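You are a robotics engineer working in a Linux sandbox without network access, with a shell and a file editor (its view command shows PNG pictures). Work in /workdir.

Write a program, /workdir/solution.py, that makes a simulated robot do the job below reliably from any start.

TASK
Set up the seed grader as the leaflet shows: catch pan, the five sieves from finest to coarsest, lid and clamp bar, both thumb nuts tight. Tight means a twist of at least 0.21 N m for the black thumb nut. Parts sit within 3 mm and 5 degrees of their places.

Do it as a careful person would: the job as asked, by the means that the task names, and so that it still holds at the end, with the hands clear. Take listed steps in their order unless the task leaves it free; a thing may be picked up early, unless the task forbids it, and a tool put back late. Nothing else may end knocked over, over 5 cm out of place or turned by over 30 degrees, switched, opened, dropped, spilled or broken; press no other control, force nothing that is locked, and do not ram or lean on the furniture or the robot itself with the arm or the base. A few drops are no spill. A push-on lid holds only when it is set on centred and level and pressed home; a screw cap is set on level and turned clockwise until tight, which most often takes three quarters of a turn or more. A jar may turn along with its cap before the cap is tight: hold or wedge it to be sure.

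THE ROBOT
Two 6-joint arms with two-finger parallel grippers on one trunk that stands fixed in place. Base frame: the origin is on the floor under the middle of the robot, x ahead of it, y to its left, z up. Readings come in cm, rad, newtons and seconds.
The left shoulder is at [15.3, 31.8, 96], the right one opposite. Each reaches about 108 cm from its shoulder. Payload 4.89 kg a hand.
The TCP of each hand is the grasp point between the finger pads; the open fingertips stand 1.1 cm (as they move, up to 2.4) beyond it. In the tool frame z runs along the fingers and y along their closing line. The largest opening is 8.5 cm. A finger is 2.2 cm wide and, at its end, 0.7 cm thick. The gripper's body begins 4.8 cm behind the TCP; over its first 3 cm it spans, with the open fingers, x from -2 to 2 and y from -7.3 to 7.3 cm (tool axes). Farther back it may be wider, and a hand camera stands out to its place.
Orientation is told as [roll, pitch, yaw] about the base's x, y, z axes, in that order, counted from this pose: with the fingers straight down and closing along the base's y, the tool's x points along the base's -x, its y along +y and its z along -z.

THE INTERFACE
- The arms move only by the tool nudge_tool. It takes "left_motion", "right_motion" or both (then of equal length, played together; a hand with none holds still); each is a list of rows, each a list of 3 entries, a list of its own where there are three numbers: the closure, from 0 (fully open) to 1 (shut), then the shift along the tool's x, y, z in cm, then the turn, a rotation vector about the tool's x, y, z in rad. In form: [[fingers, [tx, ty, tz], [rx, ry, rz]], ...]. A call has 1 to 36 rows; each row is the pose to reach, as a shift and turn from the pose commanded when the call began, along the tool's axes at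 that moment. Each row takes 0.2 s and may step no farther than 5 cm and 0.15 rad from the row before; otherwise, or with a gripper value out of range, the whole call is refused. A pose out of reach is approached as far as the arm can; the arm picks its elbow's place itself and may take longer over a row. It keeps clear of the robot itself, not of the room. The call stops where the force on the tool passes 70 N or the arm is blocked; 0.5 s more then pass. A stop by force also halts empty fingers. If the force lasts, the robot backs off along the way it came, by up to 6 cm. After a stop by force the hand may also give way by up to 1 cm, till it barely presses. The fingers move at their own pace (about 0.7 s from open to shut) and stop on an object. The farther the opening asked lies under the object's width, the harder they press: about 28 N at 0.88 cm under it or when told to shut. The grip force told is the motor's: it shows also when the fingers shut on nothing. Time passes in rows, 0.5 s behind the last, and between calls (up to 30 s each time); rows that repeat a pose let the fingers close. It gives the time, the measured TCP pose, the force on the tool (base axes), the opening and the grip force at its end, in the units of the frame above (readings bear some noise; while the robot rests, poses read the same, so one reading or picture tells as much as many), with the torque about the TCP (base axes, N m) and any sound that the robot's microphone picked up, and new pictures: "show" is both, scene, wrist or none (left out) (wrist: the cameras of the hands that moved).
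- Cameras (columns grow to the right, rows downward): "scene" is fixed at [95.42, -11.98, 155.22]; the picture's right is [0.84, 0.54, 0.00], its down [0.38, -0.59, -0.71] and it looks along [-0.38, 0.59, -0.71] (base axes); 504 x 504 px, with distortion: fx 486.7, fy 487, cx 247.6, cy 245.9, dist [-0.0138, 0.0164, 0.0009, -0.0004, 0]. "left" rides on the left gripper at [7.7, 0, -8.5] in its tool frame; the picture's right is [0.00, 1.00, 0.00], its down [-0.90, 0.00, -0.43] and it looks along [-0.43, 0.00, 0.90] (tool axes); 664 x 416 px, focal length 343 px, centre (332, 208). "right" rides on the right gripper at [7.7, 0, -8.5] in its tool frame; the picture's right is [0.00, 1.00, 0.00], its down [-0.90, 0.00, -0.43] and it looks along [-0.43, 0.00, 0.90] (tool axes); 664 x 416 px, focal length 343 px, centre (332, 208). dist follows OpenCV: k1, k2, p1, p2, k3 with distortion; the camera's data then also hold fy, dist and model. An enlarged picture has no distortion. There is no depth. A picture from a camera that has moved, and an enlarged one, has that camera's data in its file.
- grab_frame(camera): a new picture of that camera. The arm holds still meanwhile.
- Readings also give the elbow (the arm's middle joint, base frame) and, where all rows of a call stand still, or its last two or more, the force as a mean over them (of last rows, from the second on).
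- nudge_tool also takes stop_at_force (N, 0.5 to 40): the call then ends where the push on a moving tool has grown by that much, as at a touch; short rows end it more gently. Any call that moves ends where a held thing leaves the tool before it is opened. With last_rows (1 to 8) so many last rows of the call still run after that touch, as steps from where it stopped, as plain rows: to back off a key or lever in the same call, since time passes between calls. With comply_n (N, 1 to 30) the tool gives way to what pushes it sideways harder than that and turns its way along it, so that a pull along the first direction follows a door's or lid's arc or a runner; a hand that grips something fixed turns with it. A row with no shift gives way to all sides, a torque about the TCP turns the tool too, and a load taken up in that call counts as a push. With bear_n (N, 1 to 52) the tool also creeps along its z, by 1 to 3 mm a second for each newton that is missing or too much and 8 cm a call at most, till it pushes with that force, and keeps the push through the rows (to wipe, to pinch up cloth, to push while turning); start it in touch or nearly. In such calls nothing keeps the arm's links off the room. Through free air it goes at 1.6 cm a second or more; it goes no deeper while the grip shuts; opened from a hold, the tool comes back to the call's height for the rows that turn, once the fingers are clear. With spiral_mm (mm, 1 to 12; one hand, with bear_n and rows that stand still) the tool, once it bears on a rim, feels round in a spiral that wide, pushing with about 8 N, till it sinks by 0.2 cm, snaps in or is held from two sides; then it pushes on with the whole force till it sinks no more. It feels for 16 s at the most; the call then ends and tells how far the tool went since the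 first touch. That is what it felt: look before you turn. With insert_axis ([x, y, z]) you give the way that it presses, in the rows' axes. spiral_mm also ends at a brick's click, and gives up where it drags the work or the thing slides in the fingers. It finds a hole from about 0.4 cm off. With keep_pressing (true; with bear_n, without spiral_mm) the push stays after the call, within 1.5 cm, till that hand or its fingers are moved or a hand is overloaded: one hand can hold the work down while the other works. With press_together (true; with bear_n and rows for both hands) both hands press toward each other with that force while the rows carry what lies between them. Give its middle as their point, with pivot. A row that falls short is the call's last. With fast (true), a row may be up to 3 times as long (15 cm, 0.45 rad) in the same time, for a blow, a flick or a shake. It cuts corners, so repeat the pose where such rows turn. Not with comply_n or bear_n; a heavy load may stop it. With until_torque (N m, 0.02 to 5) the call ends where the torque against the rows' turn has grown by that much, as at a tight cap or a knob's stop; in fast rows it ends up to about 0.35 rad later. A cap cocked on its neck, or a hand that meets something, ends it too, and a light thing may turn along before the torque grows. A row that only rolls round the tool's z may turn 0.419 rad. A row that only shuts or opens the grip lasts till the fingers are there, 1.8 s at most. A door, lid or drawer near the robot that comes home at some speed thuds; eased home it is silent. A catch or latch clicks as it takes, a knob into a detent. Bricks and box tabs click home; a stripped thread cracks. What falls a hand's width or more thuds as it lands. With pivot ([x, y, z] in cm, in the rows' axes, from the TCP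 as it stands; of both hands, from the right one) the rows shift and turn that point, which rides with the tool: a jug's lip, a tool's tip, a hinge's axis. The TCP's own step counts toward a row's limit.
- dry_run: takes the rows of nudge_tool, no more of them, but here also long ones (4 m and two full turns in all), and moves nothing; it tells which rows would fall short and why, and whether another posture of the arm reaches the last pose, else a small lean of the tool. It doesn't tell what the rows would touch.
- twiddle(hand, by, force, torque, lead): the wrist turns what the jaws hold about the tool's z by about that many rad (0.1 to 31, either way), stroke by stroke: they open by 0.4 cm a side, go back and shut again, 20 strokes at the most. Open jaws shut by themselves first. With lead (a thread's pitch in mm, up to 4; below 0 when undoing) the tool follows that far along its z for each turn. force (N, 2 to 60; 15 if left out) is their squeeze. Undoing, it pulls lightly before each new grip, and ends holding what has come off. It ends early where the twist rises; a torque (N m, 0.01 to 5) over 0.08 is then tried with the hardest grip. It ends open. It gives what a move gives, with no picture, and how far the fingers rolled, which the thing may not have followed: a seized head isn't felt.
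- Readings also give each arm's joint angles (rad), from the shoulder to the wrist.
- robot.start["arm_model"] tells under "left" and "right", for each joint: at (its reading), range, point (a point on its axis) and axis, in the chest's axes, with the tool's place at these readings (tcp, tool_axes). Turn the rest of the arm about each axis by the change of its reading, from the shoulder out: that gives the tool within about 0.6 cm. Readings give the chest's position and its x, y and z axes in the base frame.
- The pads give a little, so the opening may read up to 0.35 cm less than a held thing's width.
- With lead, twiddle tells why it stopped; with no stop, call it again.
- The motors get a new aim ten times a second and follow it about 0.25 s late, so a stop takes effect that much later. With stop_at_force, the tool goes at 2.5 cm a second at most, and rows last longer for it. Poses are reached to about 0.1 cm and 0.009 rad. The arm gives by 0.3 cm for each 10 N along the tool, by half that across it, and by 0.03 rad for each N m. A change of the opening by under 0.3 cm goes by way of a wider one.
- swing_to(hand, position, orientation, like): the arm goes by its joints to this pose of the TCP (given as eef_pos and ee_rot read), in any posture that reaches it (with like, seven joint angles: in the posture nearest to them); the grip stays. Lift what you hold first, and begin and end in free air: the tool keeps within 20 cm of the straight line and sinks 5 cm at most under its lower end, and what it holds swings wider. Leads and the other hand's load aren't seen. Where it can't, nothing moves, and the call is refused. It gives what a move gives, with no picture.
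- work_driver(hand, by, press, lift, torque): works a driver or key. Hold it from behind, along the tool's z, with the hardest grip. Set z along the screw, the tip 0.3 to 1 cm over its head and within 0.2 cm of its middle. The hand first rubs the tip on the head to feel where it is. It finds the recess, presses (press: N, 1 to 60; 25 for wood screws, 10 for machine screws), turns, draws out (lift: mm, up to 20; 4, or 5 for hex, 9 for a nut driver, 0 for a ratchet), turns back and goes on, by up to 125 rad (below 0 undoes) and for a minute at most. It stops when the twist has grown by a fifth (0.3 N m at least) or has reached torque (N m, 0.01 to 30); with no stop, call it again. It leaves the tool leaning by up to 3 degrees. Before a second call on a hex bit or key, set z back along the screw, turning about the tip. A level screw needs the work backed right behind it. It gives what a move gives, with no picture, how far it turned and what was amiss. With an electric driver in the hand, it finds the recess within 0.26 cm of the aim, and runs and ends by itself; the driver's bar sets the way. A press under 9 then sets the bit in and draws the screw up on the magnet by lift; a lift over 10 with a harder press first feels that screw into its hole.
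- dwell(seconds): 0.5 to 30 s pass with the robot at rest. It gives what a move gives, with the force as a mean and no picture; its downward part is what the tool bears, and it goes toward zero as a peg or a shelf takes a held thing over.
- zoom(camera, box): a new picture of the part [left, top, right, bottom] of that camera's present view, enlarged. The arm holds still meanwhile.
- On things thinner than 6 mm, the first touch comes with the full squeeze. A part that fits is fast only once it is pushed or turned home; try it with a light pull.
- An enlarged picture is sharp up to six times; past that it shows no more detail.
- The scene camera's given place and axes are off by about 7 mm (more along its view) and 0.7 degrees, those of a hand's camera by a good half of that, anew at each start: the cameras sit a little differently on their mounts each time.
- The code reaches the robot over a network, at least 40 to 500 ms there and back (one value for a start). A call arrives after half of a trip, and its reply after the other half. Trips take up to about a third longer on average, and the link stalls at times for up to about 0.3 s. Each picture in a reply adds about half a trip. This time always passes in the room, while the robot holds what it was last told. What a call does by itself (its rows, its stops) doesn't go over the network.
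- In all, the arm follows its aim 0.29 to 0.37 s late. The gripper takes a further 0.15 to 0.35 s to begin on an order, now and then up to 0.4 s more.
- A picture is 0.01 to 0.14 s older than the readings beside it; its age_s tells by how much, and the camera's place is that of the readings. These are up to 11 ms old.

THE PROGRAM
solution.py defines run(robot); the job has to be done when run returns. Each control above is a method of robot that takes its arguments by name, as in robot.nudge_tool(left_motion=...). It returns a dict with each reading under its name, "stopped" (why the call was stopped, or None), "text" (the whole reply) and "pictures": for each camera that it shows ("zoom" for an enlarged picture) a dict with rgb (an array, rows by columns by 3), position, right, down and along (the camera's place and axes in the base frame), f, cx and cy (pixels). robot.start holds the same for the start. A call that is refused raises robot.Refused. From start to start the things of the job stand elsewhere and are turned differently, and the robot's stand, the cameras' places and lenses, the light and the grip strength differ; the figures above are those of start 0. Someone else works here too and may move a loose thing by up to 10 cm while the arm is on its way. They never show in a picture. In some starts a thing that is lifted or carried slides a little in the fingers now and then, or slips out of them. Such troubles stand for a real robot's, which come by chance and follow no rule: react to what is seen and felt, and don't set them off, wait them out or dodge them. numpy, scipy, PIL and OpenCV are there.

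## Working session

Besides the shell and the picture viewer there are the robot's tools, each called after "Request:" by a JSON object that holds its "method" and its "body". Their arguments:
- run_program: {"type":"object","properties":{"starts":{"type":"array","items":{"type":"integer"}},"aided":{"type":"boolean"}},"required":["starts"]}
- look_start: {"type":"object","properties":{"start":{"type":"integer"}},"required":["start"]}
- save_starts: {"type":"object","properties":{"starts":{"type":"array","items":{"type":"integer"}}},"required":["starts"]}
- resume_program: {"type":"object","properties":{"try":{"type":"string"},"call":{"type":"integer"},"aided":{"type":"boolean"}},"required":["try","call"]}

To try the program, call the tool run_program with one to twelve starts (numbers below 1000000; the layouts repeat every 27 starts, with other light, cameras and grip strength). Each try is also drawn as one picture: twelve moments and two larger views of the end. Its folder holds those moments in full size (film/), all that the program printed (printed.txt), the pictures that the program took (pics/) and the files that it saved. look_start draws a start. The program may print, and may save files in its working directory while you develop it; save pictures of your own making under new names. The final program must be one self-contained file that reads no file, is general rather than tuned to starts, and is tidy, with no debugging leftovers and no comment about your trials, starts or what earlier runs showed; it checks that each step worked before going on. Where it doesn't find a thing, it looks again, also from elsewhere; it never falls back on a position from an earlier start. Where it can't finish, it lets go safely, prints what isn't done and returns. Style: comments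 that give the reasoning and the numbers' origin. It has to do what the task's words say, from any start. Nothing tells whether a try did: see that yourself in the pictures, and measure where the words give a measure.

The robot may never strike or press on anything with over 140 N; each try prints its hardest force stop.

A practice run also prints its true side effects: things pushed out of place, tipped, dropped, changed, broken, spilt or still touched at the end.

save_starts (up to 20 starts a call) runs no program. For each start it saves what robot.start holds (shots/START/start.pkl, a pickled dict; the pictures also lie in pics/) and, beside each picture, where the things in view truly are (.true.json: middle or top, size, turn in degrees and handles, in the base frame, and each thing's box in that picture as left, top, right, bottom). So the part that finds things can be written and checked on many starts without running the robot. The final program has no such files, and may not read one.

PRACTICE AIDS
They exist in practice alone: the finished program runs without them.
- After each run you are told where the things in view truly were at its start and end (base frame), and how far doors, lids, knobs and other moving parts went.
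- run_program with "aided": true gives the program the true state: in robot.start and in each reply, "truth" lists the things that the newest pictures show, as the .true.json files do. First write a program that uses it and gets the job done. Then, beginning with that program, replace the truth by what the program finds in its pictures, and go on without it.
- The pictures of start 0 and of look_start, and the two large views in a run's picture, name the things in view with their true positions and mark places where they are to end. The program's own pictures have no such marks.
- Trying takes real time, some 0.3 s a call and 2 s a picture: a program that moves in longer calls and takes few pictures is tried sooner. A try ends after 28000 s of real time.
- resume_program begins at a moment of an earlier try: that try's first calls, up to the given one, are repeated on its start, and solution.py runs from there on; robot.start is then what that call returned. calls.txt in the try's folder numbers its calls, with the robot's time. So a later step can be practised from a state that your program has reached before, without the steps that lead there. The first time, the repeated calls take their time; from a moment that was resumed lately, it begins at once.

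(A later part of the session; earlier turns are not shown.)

View /workdir/start0/pics/000_scene.png

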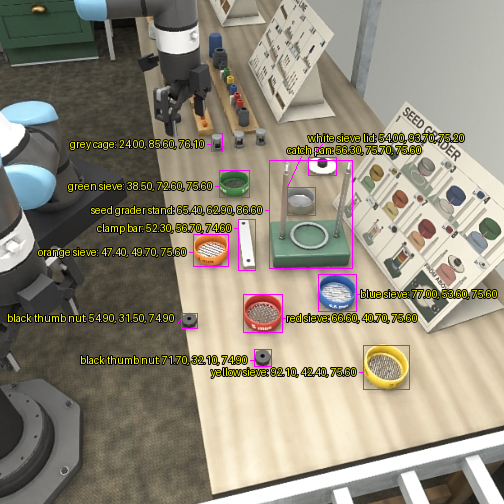

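```bash
cd /workdir && grep -n -B8 -A2 "left the tool" runs/*/dbg.txt | cut -c1-260 | head -60; grep -l "left the tool" -r runs --include=*.txt; grep -n "LOAD" runs/021_start1/dbg.txt | cut -c1-200; tail -5 runs/021_start12/calls.txt; cat runs/021_start12/printed.txt | head -30
```

```text
runs/021_start12/dbg.txt-119-133 notice {'orange sieve': array([46.52, 86.61])}
runs/021_start12/dbg.txt-120-134     l t 335.5 1 [46.56 86.66 82.93  0.    0.    1.15] e [0.04 0.05 0.1 ] F [-0.2  0.7 -0.3] T [-0.01  0.01 -0.03] g 8.53 {'stop_at_force': 7.0}  
runs/021_start12/dbg.txt-121-135     l t 339.9 17 [46.48 86.65 76.26  0.    0.    1.15] e [-0.04  0.04 -0.07] F [-0.6  0.1 -0.3] T [0.03 0.01 0.01] g 8.53 {'stop_at_force': 4.0}  
runs/021_start12/dbg.txt-122-137     l t 342.1 1 [46.47 86.64 76.3   0.    0.    1.15] e [-0.03  0.01  0.01] F [0.9 0.4 1. ] T [0.06 0.04 0.  ] g 7.79   
runs/021_start12/dbg.txt-123-139     l t 347.0 17 [46.57 86.56 82.83  0.    0.    1.15] e [ 0.05 -0.05  0.  ] F [ 0.3  0.  -0.3] T [-0.01  0.01  0.02] g 7.79 {'stop_at_force': 7.0}  
runs/021_start12/dbg.txt-124-140 LOAD orange sieve [-0.02  0.   -0.02] [0.   0.38 0.  ] sup 0.59 TRUE-est [(array([-0.07,  0.04,  0.02]), 0)]
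runs/021_start12/dbg.txt-125-141     l t 350.4 8 [54.28 75.78 83.03 -0.    0.07  1.02] e [0.08 0.07 0.03] F [ 0.7  0.2 -0.3] T [ 0.02 -0.02  0.02] g 7.79   
runs/021_start12/dbg.txt-126-142 TROUBLE the orange sieve slipped out of the fingers
runs/021_start12/dbg.txt:127:142     l t 353.1 8 [64.37 75.44 90.47  0.    0.03  1.02] e [0. 0. 0.] F [-0.5  0.2 -0.3] T [0.   0.03 0.  ] g 6.82  stopped in row 8 (left hand): the held thing left the tool; the commanded pose is now the measured one ['heard: th
runs/021_start12/dbg.txt-128-142 Traceback (most recent call last):
runs/021_start12/dbg.txt-129-  File "solution.py", line 1527, in run
runs/021_start12/dbg.txt
26:34 LOAD catch pan [ 0.06  0.   -0.27] [ 0.   -0.22  0.  ] sup 0.39 TRUE-est [(array([0.02, 0.04, 0.17]), 0)]
29:37 LOAD catch pan [-0.07  0.    0.17] [0.   0.74 0.  ] sup 0.62 TRUE-est [(array([ 0.07, -0.05, -0.01]), 0)]
65:80 LOAD catch pan [-0.08  0.   -0.17] [0.  0.7 0. ] sup 0.51 TRUE-est [(array([-0.05, -0.02, -0.04]), 0)]
69:84 LOAD catch pan [-0.    0.   -0.07] [-0.   -0.24  0.  ] sup 0.52 TRUE-est [(array([-0.05, -0.02,  0.05]), 1)]
86:103 LOAD blue sieve [ 0.09 -0.   -0.02] [-0.   -0.03  0.  ] sup 0.47 TRUE-est [(array([-0.09,  0.01,  0.1 ]), 0)]
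138 342.5 s grab_frame
139 347.0 s nudge_tool
140 347.4 s grab_frame
141 350.4 s nudge_tool
142 353.1 s nudge_tool
on.py", line 423, in play
    raise Trouble(f'the {name} slipped out of the fingers')
<run_path>.Trouble: the orange sieve slipped out of the fingers

stock 10 [67.8  59.77] 112.8 cat:l0 blu:l0 gre:l0 yel:l-10* yel:l0 ora:l0 | fitted 4 cpu 29
```

```bash
cd /workdir && sed -n 235,330p runs/021_start3/dbg.txt | cut -c1-210; cat dev/data.py
```

```text
264 PLAN clamp bar right -6 0.0 None
265     r t 621.6 11 [ 84.83  -8.58 101.69   0.    -0.04   0.59] e [-0.05 -0.02 -0.08] F [ 0.   0.2 -0.4] T [ 0.01 -0.02  0.02] g 4.16 {'stop_at_force': 7.0}  
266     r t 623.5 6 [ 77.51 -11.62 101.81   0.    -0.04   0.59] e [-0.01  0.07  0.04] F [ 0.  -0.4 -0.3] T [0.   0.03 0.01] g 4.16   
267     r t 626.8 13 [ 67.33 -11.89  83.24   0.    -0.1    1.18] e [-0.06  0.    0.06] F [ 0.4  0.2 -0.2] T [ 0.   -0.01  0.01] g 4.16   
268     r t 628.5 1 [ 67.45 -11.92  83.25   0.    -0.1    1.18] e [ 0.06 -0.03  0.07] F [-0.7  0.6 -0.1] T [ 0.01  0.04 -0.01] g 3.97   
269 notice {'clamp bar': array([ 67.39, -11.86])}
270     r t 629.9 1 [ 67.45 -11.92  83.25   0.    -0.1    1.18] e [ 0.06 -0.06  0.07] F [ 0.3 -0.4  0.6] T [-0.01  0.    0.01] g 3.97 {'stop_at_force': 7.0}  
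271     r t 634.0 17 [ 67.36 -11.8   76.67   0.    -0.1    1.18] e [-0.03  0.06 -0.01] F [0.  0.5 0.3] T [-0.03  0.01 -0.02] g 3.97 {'stop_at_force': 4.0}  
273     r t 635.5 1 [ 67.35 -11.81  76.68   0.    -0.11   1.18] e [-0.02  0.02  0.01] F [-0.3 -0.4  0.2] T [-0.01  0.01 -0.02] g 2.59   
275     r t 639.7 17 [ 67.32 -11.82  83.15   0.    -0.11   1.18] e [-0.07  0.04 -0.03] F [ 0.4  0.  -1.3] T [-0.02  0.01 -0.02] g 2.59 {'stop_at_force': 7.0}  
276 LOAD clamp bar [-0.11  0.    0.11] [0.   0.56 0.  ] sup 0.43 TRUE-est [(array([ 0.02, -0.01, -0.08]), 0)]
277     r t 643.5 14 [ 77.47 -11.66 104.69  -0.    -0.12   1.39] e [-0.03 -0.02  0.02] F [ 0.3 -0.1 -1.6] T [-0.01  0.   -0.02] g 2.59   
278     r t 645.4 6 [ 84.78  -8.54 104.61  -0.    -0.12   1.39] e [-0.08 -0.03 -0.06] F [ 0.3 -0.1 -0.7] T [ 0.01 -0.01  0.04] g 2.59   
279     r t 647.3 6 [ 84.85  -8.55 102.22  -0.    -0.12   1.39] e [-0.01 -0.04 -0.05] F [ 0.1 -0.4 -0.6] T [-0.04  0.03 -0.01] g 2.59 {'stop_at_force': 7.0}  
280 LOAD clamp bar [-0.16  0.    0.23] [0.   1.27 0.  ] sup 0.46 TRUE-est [(array([ 0.16,  0.05, -0.29]), 1)]
281     r t 648.8 3 [ 84.85  -8.4  102.02   0.    -0.14   1.39] e [-0.03  0.01 -0.02] F [ 0.7 -0.9 -0.7] T [-0.02 -0.03 -0.03] g 2.59 {'stop_at_force': 4.0}  
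282     r t 652.8 24 [ 84.87  -8.45 100.01  -0.    -0.14   1.39] e [-0.01 -0.05 -0.  ] F [-0.1 -0.8  0.8] T [ 0.   -0.05 -0.05] g 2.59 {'stop_at_force': 4.0} stopped in row 17 (right hand): the force on the too
283     r t 655.0 18 [ 84.87  -8.45 100.01  -0.    -0.14   1.39] e [-0.01 -0.05 -0.  ] F [-0.2  0.7  1.3] T [0.02 0.01 0.02] g 2.59 {'stop_at_force': 9.0} stopped in row 8 (right hand): the force on the tool ch
284     r t 656.9 6 [ 84.89  -8.45 102.    -0.    -0.14   1.39] e [ 0.01 -0.04 -0.04] F [ 0.8 -0.1 -1.2] T [-0.01  0.03 -0.02] g 2.59 {'stop_at_force': 18.0}  
285     r t 658.0 2 [ 84.98  -8.45 102.03  -0.    -0.14   1.39] e [-0.02 -0.04 -0.01] F [-1.   0.  -1.5] T [0.   0.   0.01] g 2.59 {'stop_at_force': 4.0}  
286     r t 661.9 24 [ 84.89  -8.44 100.     0.    -0.14   1.39] e [-0.11 -0.02 -0.  ] F [0.9 0.3 1.1] T [ 0.    0.03 -0.02] g 2.59 {'stop_at_force': 4.0} stopped in row 17 (right hand): the force on the tool c
287     r t 663.9 18 [ 84.91  -8.44 100.     0.    -0.14   1.39] e [-0.09 -0.02 -0.  ] F [0.3 0.2 1.3] T [0.02 0.01 0.  ] g 2.59 {'stop_at_force': 9.0} stopped in row 7 (right hand): the force on the tool chang
288     r t 665.8 6 [ 84.96  -8.44 101.98   0.    -0.14   1.39] e [-0.04 -0.03 -0.06] F [-0.4 -0.9 -1.2] T [-0.02  0.   -0.01] g 2.59 {'stop_at_force': 18.0}  
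289     r t 666.9 2 [ 85.01  -8.35 102.02   0.    -0.14   1.39] e [ 0.07 -0.05 -0.02] F [ 0.   0.  -1.2] T [-0.01  0.   -0.04] g 2.59 {'stop_at_force': 4.0}  
290     r t 668.5 24 [ 84.95  -8.34 101.81   0.    -0.14   1.39] e [-0.02 -0.02 -0.  ] F [0.6 0.1 0.8] T [-0.06  0.02  0.03] g 2.59 {'stop_at_force': 4.0} stopped in row 5 (right hand): the force on the tool ch
291     r t 670.6 36 [ 84.93  -8.34 101.81   0.    -0.14   1.39] e [-0.04 -0.02  0.  ] F [-0.2 -0.4  1.7] T [-0.01  0.    0.01] g 2.59 {'stop_at_force': 9.0} stopped in row 8 (right hand): the force on the tool
292     r t 671.6 1 [ 84.94  -8.34 101.96   0.    -0.14   1.39] e [-0.   -0.04 -0.08] F [ 0.   0.4 -0.7] T [ 0.03 -0.03  0.  ] g 2.59 {'stop_at_force': 18.0}  
293     r t 672.7 2 [ 84.79  -8.32 102.08   0.    -0.14   1.39] e [-0.03 -0.02  0.04] F [-0.7 -1.  -1.2] T [0.04 0.   0.02] g 2.59 {'stop_at_force': 4.0}  
294     r t 674.3 25 [ 84.8   -8.34 101.8    0.    -0.14   1.39] e [-0.01 -0.03 -0.  ] F [0.  0.  0.6] T [ 0.04  0.   -0.01] g 2.59 {'stop_at_force': 4.0} stopped in row 5 (right hand): the force on the tool ch
295     r t 676.3 36 [ 84.78  -8.34 101.8    0.    -0.14   1.39] e [-0.03 -0.03 -0.  ] F [ 0.   0.9 -0.1] T [0.06 0.   0.03] g 2.59 {'stop_at_force': 9.0} stopped in row 7 (right hand): the force on the tool ch
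296     r t 677.2 1 [ 84.76  -8.24 101.97   0.    -0.14   1.39] e [-0.06  0.06 -0.07] F [ 0.1  0.  -0.6] T [ 0.01  0.05 -0.01] g 2.59 {'stop_at_force': 18.0}  
297     r t 678.4 2 [ 84.77  -8.35 102.03   0.    -0.14   1.39] e [ 0.01  0.06 -0.01] F [ 0.1  0.1 -1.4] T [-0.02 -0.01  0.03] g 2.59 {'stop_at_force': 4.0}  
298     r t 680.9 24 [ 84.8   -8.47 101.     0.    -0.14   1.39] e [ 0.03 -0.08  0.  ] F [ 0.8 -1.1 -1.7] T [-0.02 -0.02 -0.03] g 2.59 {'stop_at_force': 4.0} stopped in row 10 (right hand): the force on the too
299     r t 685.7 28 [84.79 -8.5  99.6  -0.   -0.15  1.39] e [ 0.03 -0.1   0.  ] F [ 1.2 -0.1  1. ] T [-0.01  0.01 -0.01] g 2.59 {'stop_at_force': 9.0} stopped in row 21 (right hand): the force on the tool chan
300     r t 687.8 7 [ 84.78  -8.46 101.86   0.    -0.14   1.4 ] e [ 0.02 -0.05 -0.18] F [ 2.2 -3.5 -3.6] T [-0.01 -0.07  0.17] g 2.59 {'stop_at_force': 18.0}  
301     r t 688.9 2 [ 84.77  -8.44 102.04   0.01  -0.14   1.39] e [-0.05  0.07  0.  ] F [ 0.   0.3 -0.9] T [-0.04 -0.01  0.  ] g 2.59 {'stop_at_force': 4.0}  
302     r t 694.2 25 [84.83 -8.48 99.14 -0.   -0.14  1.39] e [ 0.01  0.02 -0.  ] F [0.6 0.8 1.5] T [-0.09  0.03  0.  ] g 2.59 {'stop_at_force': 4.0} stopped in row 24 (right hand): the force on the tool changed
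303     r t 696.5 10 [84.84 -8.5  99.14 -0.   -0.14  1.39] e [0.02 0.   0.  ] F [0.3 0.9 0.7] T [-0.04 -0.01  0.  ] g 2.59 {'stop_at_force': 9.0} stopped in row 8 (right hand): the force on the tool changed by 
304     r t 698.8 8 [ 84.81  -8.45 102.01  -0.    -0.14   1.39] e [-0.01  0.06 -0.03] F [ 0.  -0.3 -1.2] T [-0.02 -0.02  0.01] g 2.59 {'stop_at_force': 18.0}  
305     r t 699.9 2 [ 84.93  -8.44 101.94  -0.    -0.14   1.39] e [-0.01  0.07 -0.1 ] F [ 0.6 -0.7 -1.2] T [ 0.   -0.02 -0.04] g 2.59 {'stop_at_force': 4.0}  
306     r t 705.0 24 [84.9  -8.46 99.12 -0.   -0.14  1.39] e [-0.04  0.04 -0.  ] F [-0.7  0.9  0.1] T [-0.07 -0.03  0.02] g 2.59 {'stop_at_force': 4.0} stopped in row 23 (right hand): the force on the tool chan
307     r t 707.0 9 [84.9  -8.46 99.12 -0.   -0.14  1.39] e [-0.04  0.04 -0.  ] F [0.7 0.5 0.3] T [-0.07 -0.03  0.  ] g 2.59 {'stop_at_force': 9.0} stopped in row 7 (right hand): the force on the tool changed b
308     r t 708.1 2 [84.89 -8.46 99.12 -0.   -0.14  1.39] e [-0.05  0.04 -0.  ] F [ 0.  -0.1  0. ] T [ 0.05 -0.02  0.02] g 2.59   
309     r t 709.0 1 [84.89 -8.46 99.12 -0.   -0.14  1.39] e [-0.05  0.04 -0.  ] F [-0.4  0.1  0.9] T [ 0.09 -0.03  0.02] g 2.59   
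310     r t 710.4 1 [84.96 -8.48 99.14 -0.   -0.14  1.39] e [0.02 0.02 0.02] F [-0.3 -0.2  0.2] T [-0.03  0.05  0.  ] g 4.02   
310 PLAN first nut right -16 0.0 None
311     r t 713.0 9 [ 84.92  -8.59 102.78  -0.    -0.14   1.39] e [-0.02 -0.09  0.06] F [ 0.4  0.5 -0.2] T [ 0.03 -0.01 -0.01] g 4.02 {'stop_at_force': 7.0}  
312     r t 715.0 6 [ 80.16  -5.22 102.65   0.    -0.18   1.07] e [-0.03 -0.01 -0.02] F [ 0.7 -1.1 -0.3] T [ 0.   -0.01  0.  ] g 4.02   
313     r t 717.5 9 [75.64  5.03 92.51  0.   -0.28  0.98] e [-0.01 -0.01 -0.01] F [-0.6  0.6  0.7] T [ 0.05 -0.01 -0.01] g 4.02   
314     r t 719.8 8 [82.2   9.55 83.53  0.   -0.28  0.98] e [-0.08  0.03  0.01] F [-0.6 -0.5  0.1] T [0.03 0.02 0.02] g 4.02   
315     r t 720.9 1 [82.2   9.55 83.55  0.   -0.28  0.98] e [-0.08  0.03  0.03] F [ 0.  -0.2 -0.2] T [ 0.01 -0.01 -0.01] g 4.64   
316 notice {'first nut': array([82.21,  9.49])}
317     r t 722.4 1 [82.2   9.55 83.55  0.   -0.28  0.98] e [-0.01  0.06  0.03] F [ 0.4 -0.6  0.1] T [-0.02  0.01  0.  ] g 4.64 {'stop_at_force': 7.0}  
318     r t 726.5 17 [82.21  9.48 77.02  0.   -0.28  0.98] e [-0.   -0.01  0.  ] F [0.2 0.3 0. ] T [-0.01  0.01 -0.02] g 4.64 {'stop_at_force': 4.0}  
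320     r t 728.2 1 [82.21  9.48 77.    0.   -0.28  0.98] e [-0.   -0.   -0.02] F [-0.2  1.1 -0.4] T [0.01 0.   0.05] g 3.17   
322     r t 732.4 17 [82.25  9.5  83.53  0.   -0.28  0.98] e [0.04 0.01 0.01] F [-0.1  0.4 -0.4] T [-0.02 -0.02 -0.03] g 3.17 {'stop_at_force': 7.0}  
323 LOAD first nut [-0.27  0.    0.21] [-0.    1.55  0.  ] sup 0.5 TRUE-est [(array([ 0.21,  0.04, -0.17]), 1)]
324     r t 735.5 11 [ 81.14   2.42 100.9   -0.    -0.16   1.52] e [-0.04 -0.11 -0.08] F [0.4 0.1 0.9] T [0.   0.01 0.03] g 3.17   
325     r t 737.7 6 [ 85.69  -2.51 104.75   0.    -0.3    1.56] e [-0.1  -0.06 -0.14] F [ 0.4 -0.8 -1.5] T [ 0.03  0.   -0.01] g 3.17   
326     r t 739.6 6 [ 85.84  -2.41 102.48  -0.01  -0.31   1.6 ] e [-0.11 -0.11 -0.04] F [-0.5 -0.7 -0.6] T [-0.01 -0.01  0.05] g 3.17 {'stop_at_force': 7.0}  
327 LOAD first nut [ 0.45  0.   -0.25] [ 0.   -1.48 -0.  ] sup 0.5 TRUE-est [(array([-0.13,  0.04,  0.04]), 2)]
328     r t 741.4 5 [ 85.87  -2.69 102.75  -0.    -0.28   1.6 ] e [-0.09 -0.02 -0.03] F [-0.1  0.   0.6] T [ 0.   -0.01 -0.02] g 3.17 {'stop_at_force': 4.0}  
329     r t 743.7 11 [ 85.95  -2.71 102.16  -0.    -0.28   1.6 ] e [ 0.01 -0.03 -0.  ] F [-0.8 -0.6  0. ] T [ 0.01 -0.01  0.01] g 3.17 {'stop_at_force': 4.0} stopped in row 8 (right hand): the force on the tool
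330     r t 746.0 12 [ 85.94  -2.68 102.13  -0.    -0.28   1.6 ] e [ 0.   -0.01 -0.  ] F [-0.1  0.1  0.4] T [-0.01 -0.01  0.  ] g 3.17 {'stop_at_force': 9.0} stopped in row 8 (right hand): the force on the tool
331     r t 747.1 2 [ 85.99  -2.68 102.81  -0.    -0.28   1.6 ] e [ 0.03 -0.01  0.03] F [0.2 0.2 0.6] T [0.01 0.   0.03] g 3.17 {'stop_at_force': 18.0}  
332     r t 748.2 2 [ 86.08  -2.69 102.77   0.    -0.27   1.61] e [-0.   -0.02 -0.01] F [-0.7  0.2 -1.3] T [ 0.03  0.01 -0.01] g 3.17 {'stop_at_force': 4.0}  
333     r t 750.4 11 [ 86.07  -2.71 102.14   0.    -0.27   1.61] e [-0.01 -0.04 -0.  ] F [-0.6 -0.8  0.4] T [-0.02  0.01  0.  ] g 3.17 {'stop_at_force': 4.0} stopped in row 8 (right hand): the force on the tool
334     r t 752.4 12 [ 86.08  -2.71 102.14  -0.    -0.28   1.61] e [-0.   -0.04 -0.  ] F [-0.6  0.1  0.1] T [ 0.   -0.01 -0.04] g 3.17 {'stop_at_force': 9.0} stopped in row 7 (right hand): the force on the tool
335     r t 753.5 2 [ 86.16  -2.68 102.73   0.    -0.28   1.61] e [ 0.08 -0.01 -0.05] F [ 0.  -0.2  0.1] T [ 0.01 -0.02 -0.02] g 3.17 {'stop_at_force': 18.0}  
336     r t 754.7 2 [ 86.07  -2.61 102.73   0.    -0.28   1.6 ] e [ 0.05 -0.05 -0.05] F [ 0.4  0.4 -0.2] T [ 0.    0.03 -0.01] g 3.17 {'stop_at_force': 4.0}  
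337     r t 757.0 11 [ 86.01  -2.59 102.08   0.    -0.28   1.6 ] e [-0.03 -0.01 -0.  ] F [ 0.3  0.6 -0.2] T [0.03 0.04 0.02] g 3.17 {'stop_at_force': 4.0} stopped in row 9 (right hand): the force on the tool ch
338     r t 760.1 11 [ 85.99  -2.49 101.5   -0.    -0.28   1.61] e [-0.04  0.08  0.  ] F [1.6 1.6 0.9] T [-0.03  0.02 -0.01] g 3.17 {'stop_at_force': 9.0} stopped in row 11 (right hand): the force on the tool c
339     r t 761.2 2 [ 85.99  -2.49 101.5   -0.    -0.28   1.61] e [-0.04  0.08  0.  ] F [ 0.8  0.8 -0.4] T [-0.01  0.03  0.05] g 3.17   
340     r t 762.2 1 [ 85.99  -2.49 101.5   -0.    -0.28   1.61] e [-0.05  0.07  0.02] F [0.2 0.9 0.5] T [ 0.02  0.03 -0.01] g 3.17   
341     r t 768.9 30 [ 85.96  -2.44 101.45   0.    -0.28  -0.73] e [-0.08  0.12  0.07] F [3.2 5.8 2.1] T [-0.02  0.07  0.08] g 3.17 {'until_torque': 0.25}  
342     r t 770.6 1 [ 85.97  -2.4  101.46   0.    -0.28  -0.73] e [-0.07  0.16  0.08] F [-0.4  0.2 -1. ] T [-0.02 -0.02  0.01] g 4.58   
344     r t 779.9 39 [ 85.98  -2.56 101.39   0.    -0.28   1.6 ] e [-0.06 -0.   -0.05] F [-1.  -0.4 -0.5] T [ 0.   -0.02  0.  ] g 4.58 {'stop_at_force': 7.0}  
345     r t 781.4 1 [ 86.    -2.57 101.39   0.    -0.28   1.6 ] e [-0.01 -0.01 -0.02] F [ 1.2 -0.5  0.3] T [-0.06 -0.02 -0.03] g 3.07   
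346     r t 782.5 2 [ 86.    -2.57 101.39   0.    -0.28   1.6 ] e [-0.01 -0.01 -0.02] F [ 0.6 -0.9  0. ] T [ 0.02 -0.03  0.  ] g 3.07   
347     r t 783.4 1 [ 86.    -2.57 101.39   0.    -0.28   1.6 ] e [-0.02  0.   -0.03] F [ 1.6  0.3 -0.5] T [-0.02 -0.01  0.04] g 3.07   
348     r t 790.1 30 [ 85.93  -2.41 101.35   0.    -0.28  -0.73] e [-0.09  0.16  0.04] F [-0.7  6.5  0.3] T [-0.03  0.04  0.04] g 3.07 {'until_torque': 0.25}  
349     r t 791.8 1 [ 85.93  -2.4  101.35   0.    -0.28  -0.73] e [-0.09  0.17  0.04] F [ 0.  -0.9  0.1] T [-0.01 -0.01  0.02] g 4.64   
351     r t 801.1 39 [ 86.04  -2.58 101.37   0.    -0.28   1.61] e [ 0.02 -0.01 -0.  ] F [-0.3  0.2  0.5] T [-0.02  0.03  0.  ] g 4.64 {'stop_at_force': 7.0}  
352     r t 802.6 1 [ 86.    -2.6  101.37   0.    -0.28   1.6 ] e [-0.03 -0.02 -0.  ] F [0.9 0.  0. ] T [-0.01  0.06  0.03] g 3.18   
353     r t 803.7 2 [ 86.    -2.6  101.37   0.    -0.28   1.6 ] e [-0.03 -0.02 -0.  ] F [ 0.4 -0.2 -0.2] T [-0.01  0.05 -0.01] g 3.18   
354     r t 804.6 1 [ 86.    -2.6  101.37   0.    -0.28   1.6 ] e [-0.04 -0.02  0.  ] F [-0.2  0.3  0.5] T [-0.01  0.   -0.03] g 3.18   
355     r t 811.3 30 [ 85.92  -2.37 101.32   0.    -0.28  -0.74] e [-0.12  0.21  0.06] F [-2.3  2.8  2.8] T [ 0.2  -0.04  0.02] g 3.18 {'until_torque': 0.25}  
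356     r t 813.2 1 [ 85.91  -2.37 101.32   0.    -0.28  -0.74] e [-0.13  0.21  0.06] F [-0.4  0.3  0.7] T [-0.01  0.01 -0.03] g 4.61   
358     r t 822.5 39 [ 86.    -2.53 101.33   0.    -0.28   1.6 ] e [-0.04  0.05  0.01] F [-1.  -0.1 -0.3] T [0.   0.01 0.  ] g 4.61 {'stop_at_force': 7.0}  
359     r t 824.0 1 [ 86.    -2.56 101.34   0.    -0.28   1.6 ] e [-0.02 -0.01  0.02] F [-1.  -0.3  0.7] T [-0.02  0.    0.  ] g 3.12   
360     r t 825.1 2 [ 86.    -2.56 101.34   0.    -0.28   1.6 ] e [-0.02 -0.01  0.02] F [-1.6 -0.4  0.3] T [ 0.    0.01 -0.01] g 3.12   
361     r t 826.0 1 [ 85.99  -2.56 101.34  -0.    -0.28   1.61] e [-0.    0.    0.01] F [-0.6 -0.1  0.3] T [ 0.02 -0.01 -0.01] g 3.12   
362     r t 832.7 30 [ 85.93  -2.4  101.29   0.    -0.28  -0.73] e [-0.06  0.16  0.06] F [-3.3  3.5 -0.1] T [ 0.18 -0.06  0.02] g 3.12 {'until_torque': 0.25}  
363     r t 834.5 1 [ 85.92  -2.4  101.28   0.    -0.28  -0.73] e [-0.07  0.16  0.05] F [-0.5 -0.7  1.3] T [-0.02  0.   -0.03] g 4.63   
365     r t 843.7 39 [ 85.97  -2.64 101.18   0.    -0.28   1.6 ] e [-0.02 -0.08 -0.11] F [-0.5 -0.2 -0.7] T [ 0.03 -0.01  0.03] g 4.63 {'stop_at_force': 7.0}  
366     r t 845.2 1 [ 86.    -2.63 101.27  -0.    -0.28   1.6 ] e [ 0.02 -0.03  0.04] F [ 1.7  0.7 -0.4] T [-0.01 -0.04  0.02] g 3.2   
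import json,glob,sys,os,numpy as np
sys.path.insert(0,'/workdir/dev')
from common import pic,save,rect,proj
def dataset(d):
    log=json.load(open(d+'/log.json')); fs=[f for f in sorted(glob.glob(d+'/pics/*.png')) if '/000_' not in f]
    assert len(fs)==len(log),(len(fs),len(log))
    for l,f in zip(log,fs): l['file']=f
    return log
def dirs(): return sorted([d for d in glob.glob('/workdir/runs/*') if os.path.exists(d+'/log.json')],key=lambda d:int(d.split('start')[1]))
```

```bash
cd /workdir/dev && time python3 t_h2.py
```

```text
rt1 34 catch  -10 [ 0.11 -0.01  0.  ] [ 0.12 -0.04  0.  ] [ 0.11 -0.02  0.1 ] [ 0.09 -0.02  0.1 ] [0.47 0.37 0.5  0.63]
rt1 37 catch  -10 [ 0.11 -0.1  -0.01] [ 0.06 -0.08 -0.01] [ 0.11 -0.08 -0.01] [ 0.06 -0.08 -0.  ] [0.47 0.51 0.5  0.66]
rt1 84 catch  -1 [-0.06 -0.06 -0.01] [-0.06 -0.07 -0.01] [-0.06 -0.05  0.06] [-0.06 -0.06  0.05] [0.39 0.36 0.57 0.63]
rt1 103 blue s 0 [-0.07 -0.04  0.04] [-0.06 -0.03  0.04] [-0.07 -0.04  0.08] [-0.07 -0.04  0.07] [0.46 0.55 0.7  0.74]
t12 34 catch  0 [-0.11 -0.1  -0.02] [-0.1  -0.06 -0.02] [-0.11 -0.06  0.  ] [-0.11 -0.06 -0.01] [0.58 0.5  0.56 0.63]
t12 121 yellow -1 [-0.12  0.01 -0.05] [-0.1  -0.02 -0.05] [-0.12 -0.03 -0.01] [-0.11 -0.03 -0.02] [0.63 0.53 0.68 0.76]
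t12 140 orange 0 [-0.07  0.01 -0.03] [-0.05  0.01 -0.03] [-0.07  0.01  0.02] [-0.06  0.01  0.  ] [0.55 0.47 0.67 0.73]
t16 84 catch  -6 [ 0.03 -0.08 -0.02] [ 0.05 -0.1  -0.02] [ 0.03 -0.1   0.07] [ 0.01 -0.1   0.07] [0.49 0.41 0.65 0.7 ]
t16 87 catch  -6 [ 0.05 -0.1  -0.02] [ 0.07 -0.09 -0.02] [ 0.05 -0.1   0.05] [ 0.03 -0.1   0.07] [0.49 0.37 0.58 0.67]
t16 106 blue s -8 [-0.   -0.03 -0.04] [ 0.   -0.05 -0.04] [-0.   -0.04  0.02] [-0.03 -0.04  0.03] [0.39 0.37 0.62 0.63]
t16 110 blue s -7 [-0.01 -0.01 -0.05] [ 0.   -0.06 -0.05] [-0.01 -0.04 -0.  ] [-0.03 -0.04  0.01] [0.39 0.36 0.51 0.61]
t16 130 green  0 [-0.01 -0.   -0.02] [-0.03  0.01 -0.02] [-0.01  0.01 -0.  ] [-0.04  0.   -0.  ] [0.57 0.44 0.52 0.66]
t16 152 green  -8 [ 0.03 -0.05  0.06] [ 0.02 -0.06  0.06] [ 0.03 -0.05  0.08] [-0.02 -0.04  0.1 ] [0.41 0.45 0.48 0.56]
t16 174 yellow -10 [ 0.02 -0.17  0.05] [ 0.   -0.07  0.05] [ 0.02 -0.06  0.06] [-0.02 -0.07  0.07] [0.39 0.53 0.61 0.68]
t16 178 yellow -10 [ 0.03 -0.1   0.01] [ 0.02 -0.09  0.01] [ 0.03 -0.06  0.04] [-0.03 -0.06  0.06] [0.39 0.5  0.53 0.71]
t16 196 orange -14 [ 0.02 -0.05  0.06] [-0.03 -0.06  0.06] [ 0.02 -0.05  0.06] [-0.04 -0.05  0.08] [0.5  0.53 0.44 0.68]
t16 199 orange -14 [ 0.07 -0.08 -0.  ] [ 0.04 -0.13 -0.  ] [ 0.07 -0.14 -0.04] [ 0.03 -0.11  0.03] [0.5  0.55 0.5  0.69]
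t16 222 red si 16 [-0.06  0.08  0.03] [-0.03  0.03  0.03] [-0.06  0.04  0.16] [-0.01  0.04  0.12] [0.61 0.57 0.67 0.82]
t16 226 red si 15 [-0.09  0.03  0.06] [-0.07  0.02  0.06] [-0.09  0.03  0.12] [-0.05  0.02  0.1 ] [0.61 0.61 0.68 0.72]
t16 244 lid 25 [-0.03  0.07  0.02] [-0.02  0.05  0.02] [-0.03  0.05  0.02] [-0.02  0.05  0.  ] [0.81 0.8  0.79 0.8 ]
t16 248 lid 26 [-0.08  0.04 -0.02] [-0.05 -0.   -0.02] [-0.08 -0.    0.  ] [-0.05 -0.   -0.03] [0.81 0.81 0.75 0.82]
t16 266 clamp  45 [-0.08 -0.02  0.06] [-0.06 -0.06  0.06] [-0.08 -0.06  0.05] [ 0.09 -0.05  0.4 ] [0.85 0.85 0.82 0.9 ]
t16 270 clamp  46 [-0.06 -0.12 -0.03] [-0.08 -0.13 -0.03] [-0.06 -0.13  0.02] [ 0.07 -0.13  0.23] [0.85 0.83 0.86 0.93]
rt2 105 blue s 8 [-0.1   0.12 -0.  ] [-0.09  0.12 -0.  ] [-0.1   0.12  0.03] [-0.1   0.12  0.02] [0.58 0.6  0.69 0.74]
rt2 144 blue s 0 [-0.07  0.12  0.05] [-0.1   0.15  0.05] [-0.07  0.15  0.05] [-0.1   0.15  0.06] [0.47 0.6  0.55 0.75]
rt2 190 yellow 10 [-0.03 -0.07 -0.01] [-0.02 -0.11 -0.01] [-0.03 -0.11  0.03] [-0.01 -0.11  0.01] [0.58 0.63 0.72 0.77]
rt2 194 yellow 11 [-0.05 -0.04 -0.03] [-0.15  0.06 -0.03] [-0.05 -0.05 -0.16] [-0.15  0.06  0.03] [0.58 0.55 0.37 0.76]
rt2 255 red si 0 [-0.14 -0.   -0.  ] [-0.13 -0.01 -0.  ] [-0.14 -0.01  0.04] [-0.14 -0.01  0.03] [0.71 0.59 0.71 0.78]
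rt2 259 red si 0 [-0.14  0.03 -0.  ] [-0.12  0.   -0.  ] [-0.14  0.01  0.06] [-0.12  0.01  0.04] [0.71 0.51 0.76 0.79]
rt2 277 lid 0 [-0.14 -0.04 -0.04] [-0.1  -0.05 -0.04] [-0.14 -0.03 -0.01] [-0.09 -0.05 -0.07] [0.73 0.74 0.63 0.75]
rt2 282 lid 0 [-0.13 -0.04 -0.03] [-0.11 -0.01 -0.03] [-0.13 -0.01 -0.02] [-0.07 -0.02 -0.09] [0.73 0.69 0.62 0.75]
rt2 300 clamp  35 [ 0.02 -0.1  -0.06] [ 0.02 -0.1  -0.06] [ 0.02 -0.1  -0.04] [ 0.15 -0.09  0.27] [0.85 0.75 0.74 0.89]
rt2 304 clamp  35 [ 0.01 -0.03  0.03] [-0.04 -0.05  0.03] [ 0.01 -0.04  0.17] [ 0.09 -0.04  0.35] [0.85 0.67 0.79 0.86]
rt2 322 first  6 [-0.   -0.01 -0.03] [ 0.02 -0.02 -0.03] [-0.   -0.02  0.  ] [-0.11 -0.02  0.15] [0.52 0.56 0.58 0.59]
rt2 326 first  8 [-0.01  0.   -0.02] [-0.09  0.18 -0.02] [-0.01  0.17 -0.12] [ 0.05  0.17 -0.19] [0.52 0.6  0.52 0.56]
rt3 54 catch  0 [0.01 0.03 0.  ] [0.03 0.04 0.  ] [0.01 0.04 0.03] [0.02 0.04 0.01] [0.66 0.56 0.61 0.66]
rt3 102 blue s -1 [-0.06  0.   -0.06] [-0.   -0.02 -0.06] [-0.06 -0.01  0.01] [-0.02 -0.01 -0.02] [0.61 0.43 0.64 0.72]
rt3 122 green  0 [ 0.04 -0.01  0.  ] [-0.   -0.02  0.  ] [ 0.04 -0.02  0.  ] [-0.01 -0.02  0.01] [0.61 0.5  0.51 0.7 ]
rt3 169 yellow -2 [-0.02 -0.06  0.02] [-0.03 -0.09  0.02] [-0.02 -0.08  0.03] [-0.07 -0.09  0.05] [0.7  0.59 0.59 0.75]
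rt3 236 red si -1 [-0.05 -0.05 -0.04] [ 0.01 -0.08 -0.04] [-0.05 -0.07  0.02] [ 0.   -0.08 -0.02] [0.77 0.64 0.68 0.74]
rt3 254 lid -2 [-0.06 -0.03 -0.03] [-0.06 -0.06 -0.03] [-0.06 -0.05 -0.06] [-0.   -0.04 -0.13] [0.74 0.62 0.65 0.8 ]
rt3 258 lid -2 [-0.05 -0.08 -0.01] [-0.06 -0.08 -0.01] [-0.05 -0.08 -0.04] [-0.01 -0.08 -0.08] [0.74 0.57 0.6  0.63]
rt3 276 clamp  -6 [-0.06 -0.05  0.03] [-0.05 -0.1   0.03] [-0.06 -0.09  0.04] [-0.08 -0.08  0.18] [0.71 0.67 0.65 0.64]
rt3 280 clamp  -7 [-0.06  0.01  0.06] [-0.03 -0.04  0.06] [-0.06 -0.04  0.07] [-0.05 -0.05  0.14] [0.71 0.77 0.68 0.78]
rt3 323 first  -16 [-0.14 -0.01  0.02] [-0.06 -0.02  0.02] [-0.14 -0.02  0.08] [-0.28 -0.02  0.18] [0.73 0.73 0.76 0.79]
rt3 327 first  -18 [-0.06 -0.01 -0.03] [-0.02  0.   -0.03] [-0.06  0.   -0.01] [-0.28 -0.    0.13] [0.73 0.63 0.65 0.7 ]
rt3 471 second 0 [-0.08 -0.03  0.02] [-0.06 -0.05  0.02] [-0.08 -0.05  0.04] [-0.13 -0.06  0.1 ] [0.68 0.7  0.72 0.73]
pan 16 
 [-0.02 -0.01 -0.   -0.02 -0.01 -0.   -0.02 -0.01  0.02 -0.02 -0.01  0.01  0.57  0.54  0.58  0.66] 
 [0.07 0.09 0.03 0.07 0.08 0.03 0.07 0.08 0.04 0.07 0.08 0.05 0.11 0.11 0.06 0.05]
sieve 50 
 [-0.05 -0.01  0.   -0.06 -0.02  0.   -0.05 -0.02  0.02 -0.06 -0.02  0.01  0.6   0.61  0.62  0.72] 
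 [0.06 0.06 0.04 0.06 0.06 0.04 0.06 0.06 0.05 0.05 0.06 0.04 0.11 0.1  0.09 0.05]
lid 6 
 [-0.08 -0.01 -0.02 -0.07 -0.03 -0.02 -0.08 -0.02 -0.02 -0.04 -0.02 -0.06  0.76  0.7   0.68  0.76] 
 [0.04 0.05 0.02 0.03 0.04 0.02 0.04 0.04 0.03 0.03 0.04 0.04 0.04 0.09 0.07 0.06]
bar 6 
 [-0.04 -0.05  0.01 -0.04 -0.08  0.01 -0.04 -0.08  0.05  0.05 -0.07  0.26  0.8   0.76  0.76  0.83] 
 [0.04 0.05 0.05 0.03 0.03 0.05 0.04 0.03 0.06 0.08 0.03 0.09 0.07 0.07 0.08 0.1 ]
nut 5 
 [-0.06 -0.01 -0.01 -0.04  0.02 -0.01 -0.06  0.02 -0.   -0.15  0.01  0.08  0.64  0.64  0.64  0.67] 
 [0.05 0.01 0.02 0.04 0.09 0.02 0.05 0.08 0.07 0.12 0.08 0.13 0.1  0.06 0.09 0.09]
real	0m12.886s
user	0m11.524s
sys	0m0.988s
```

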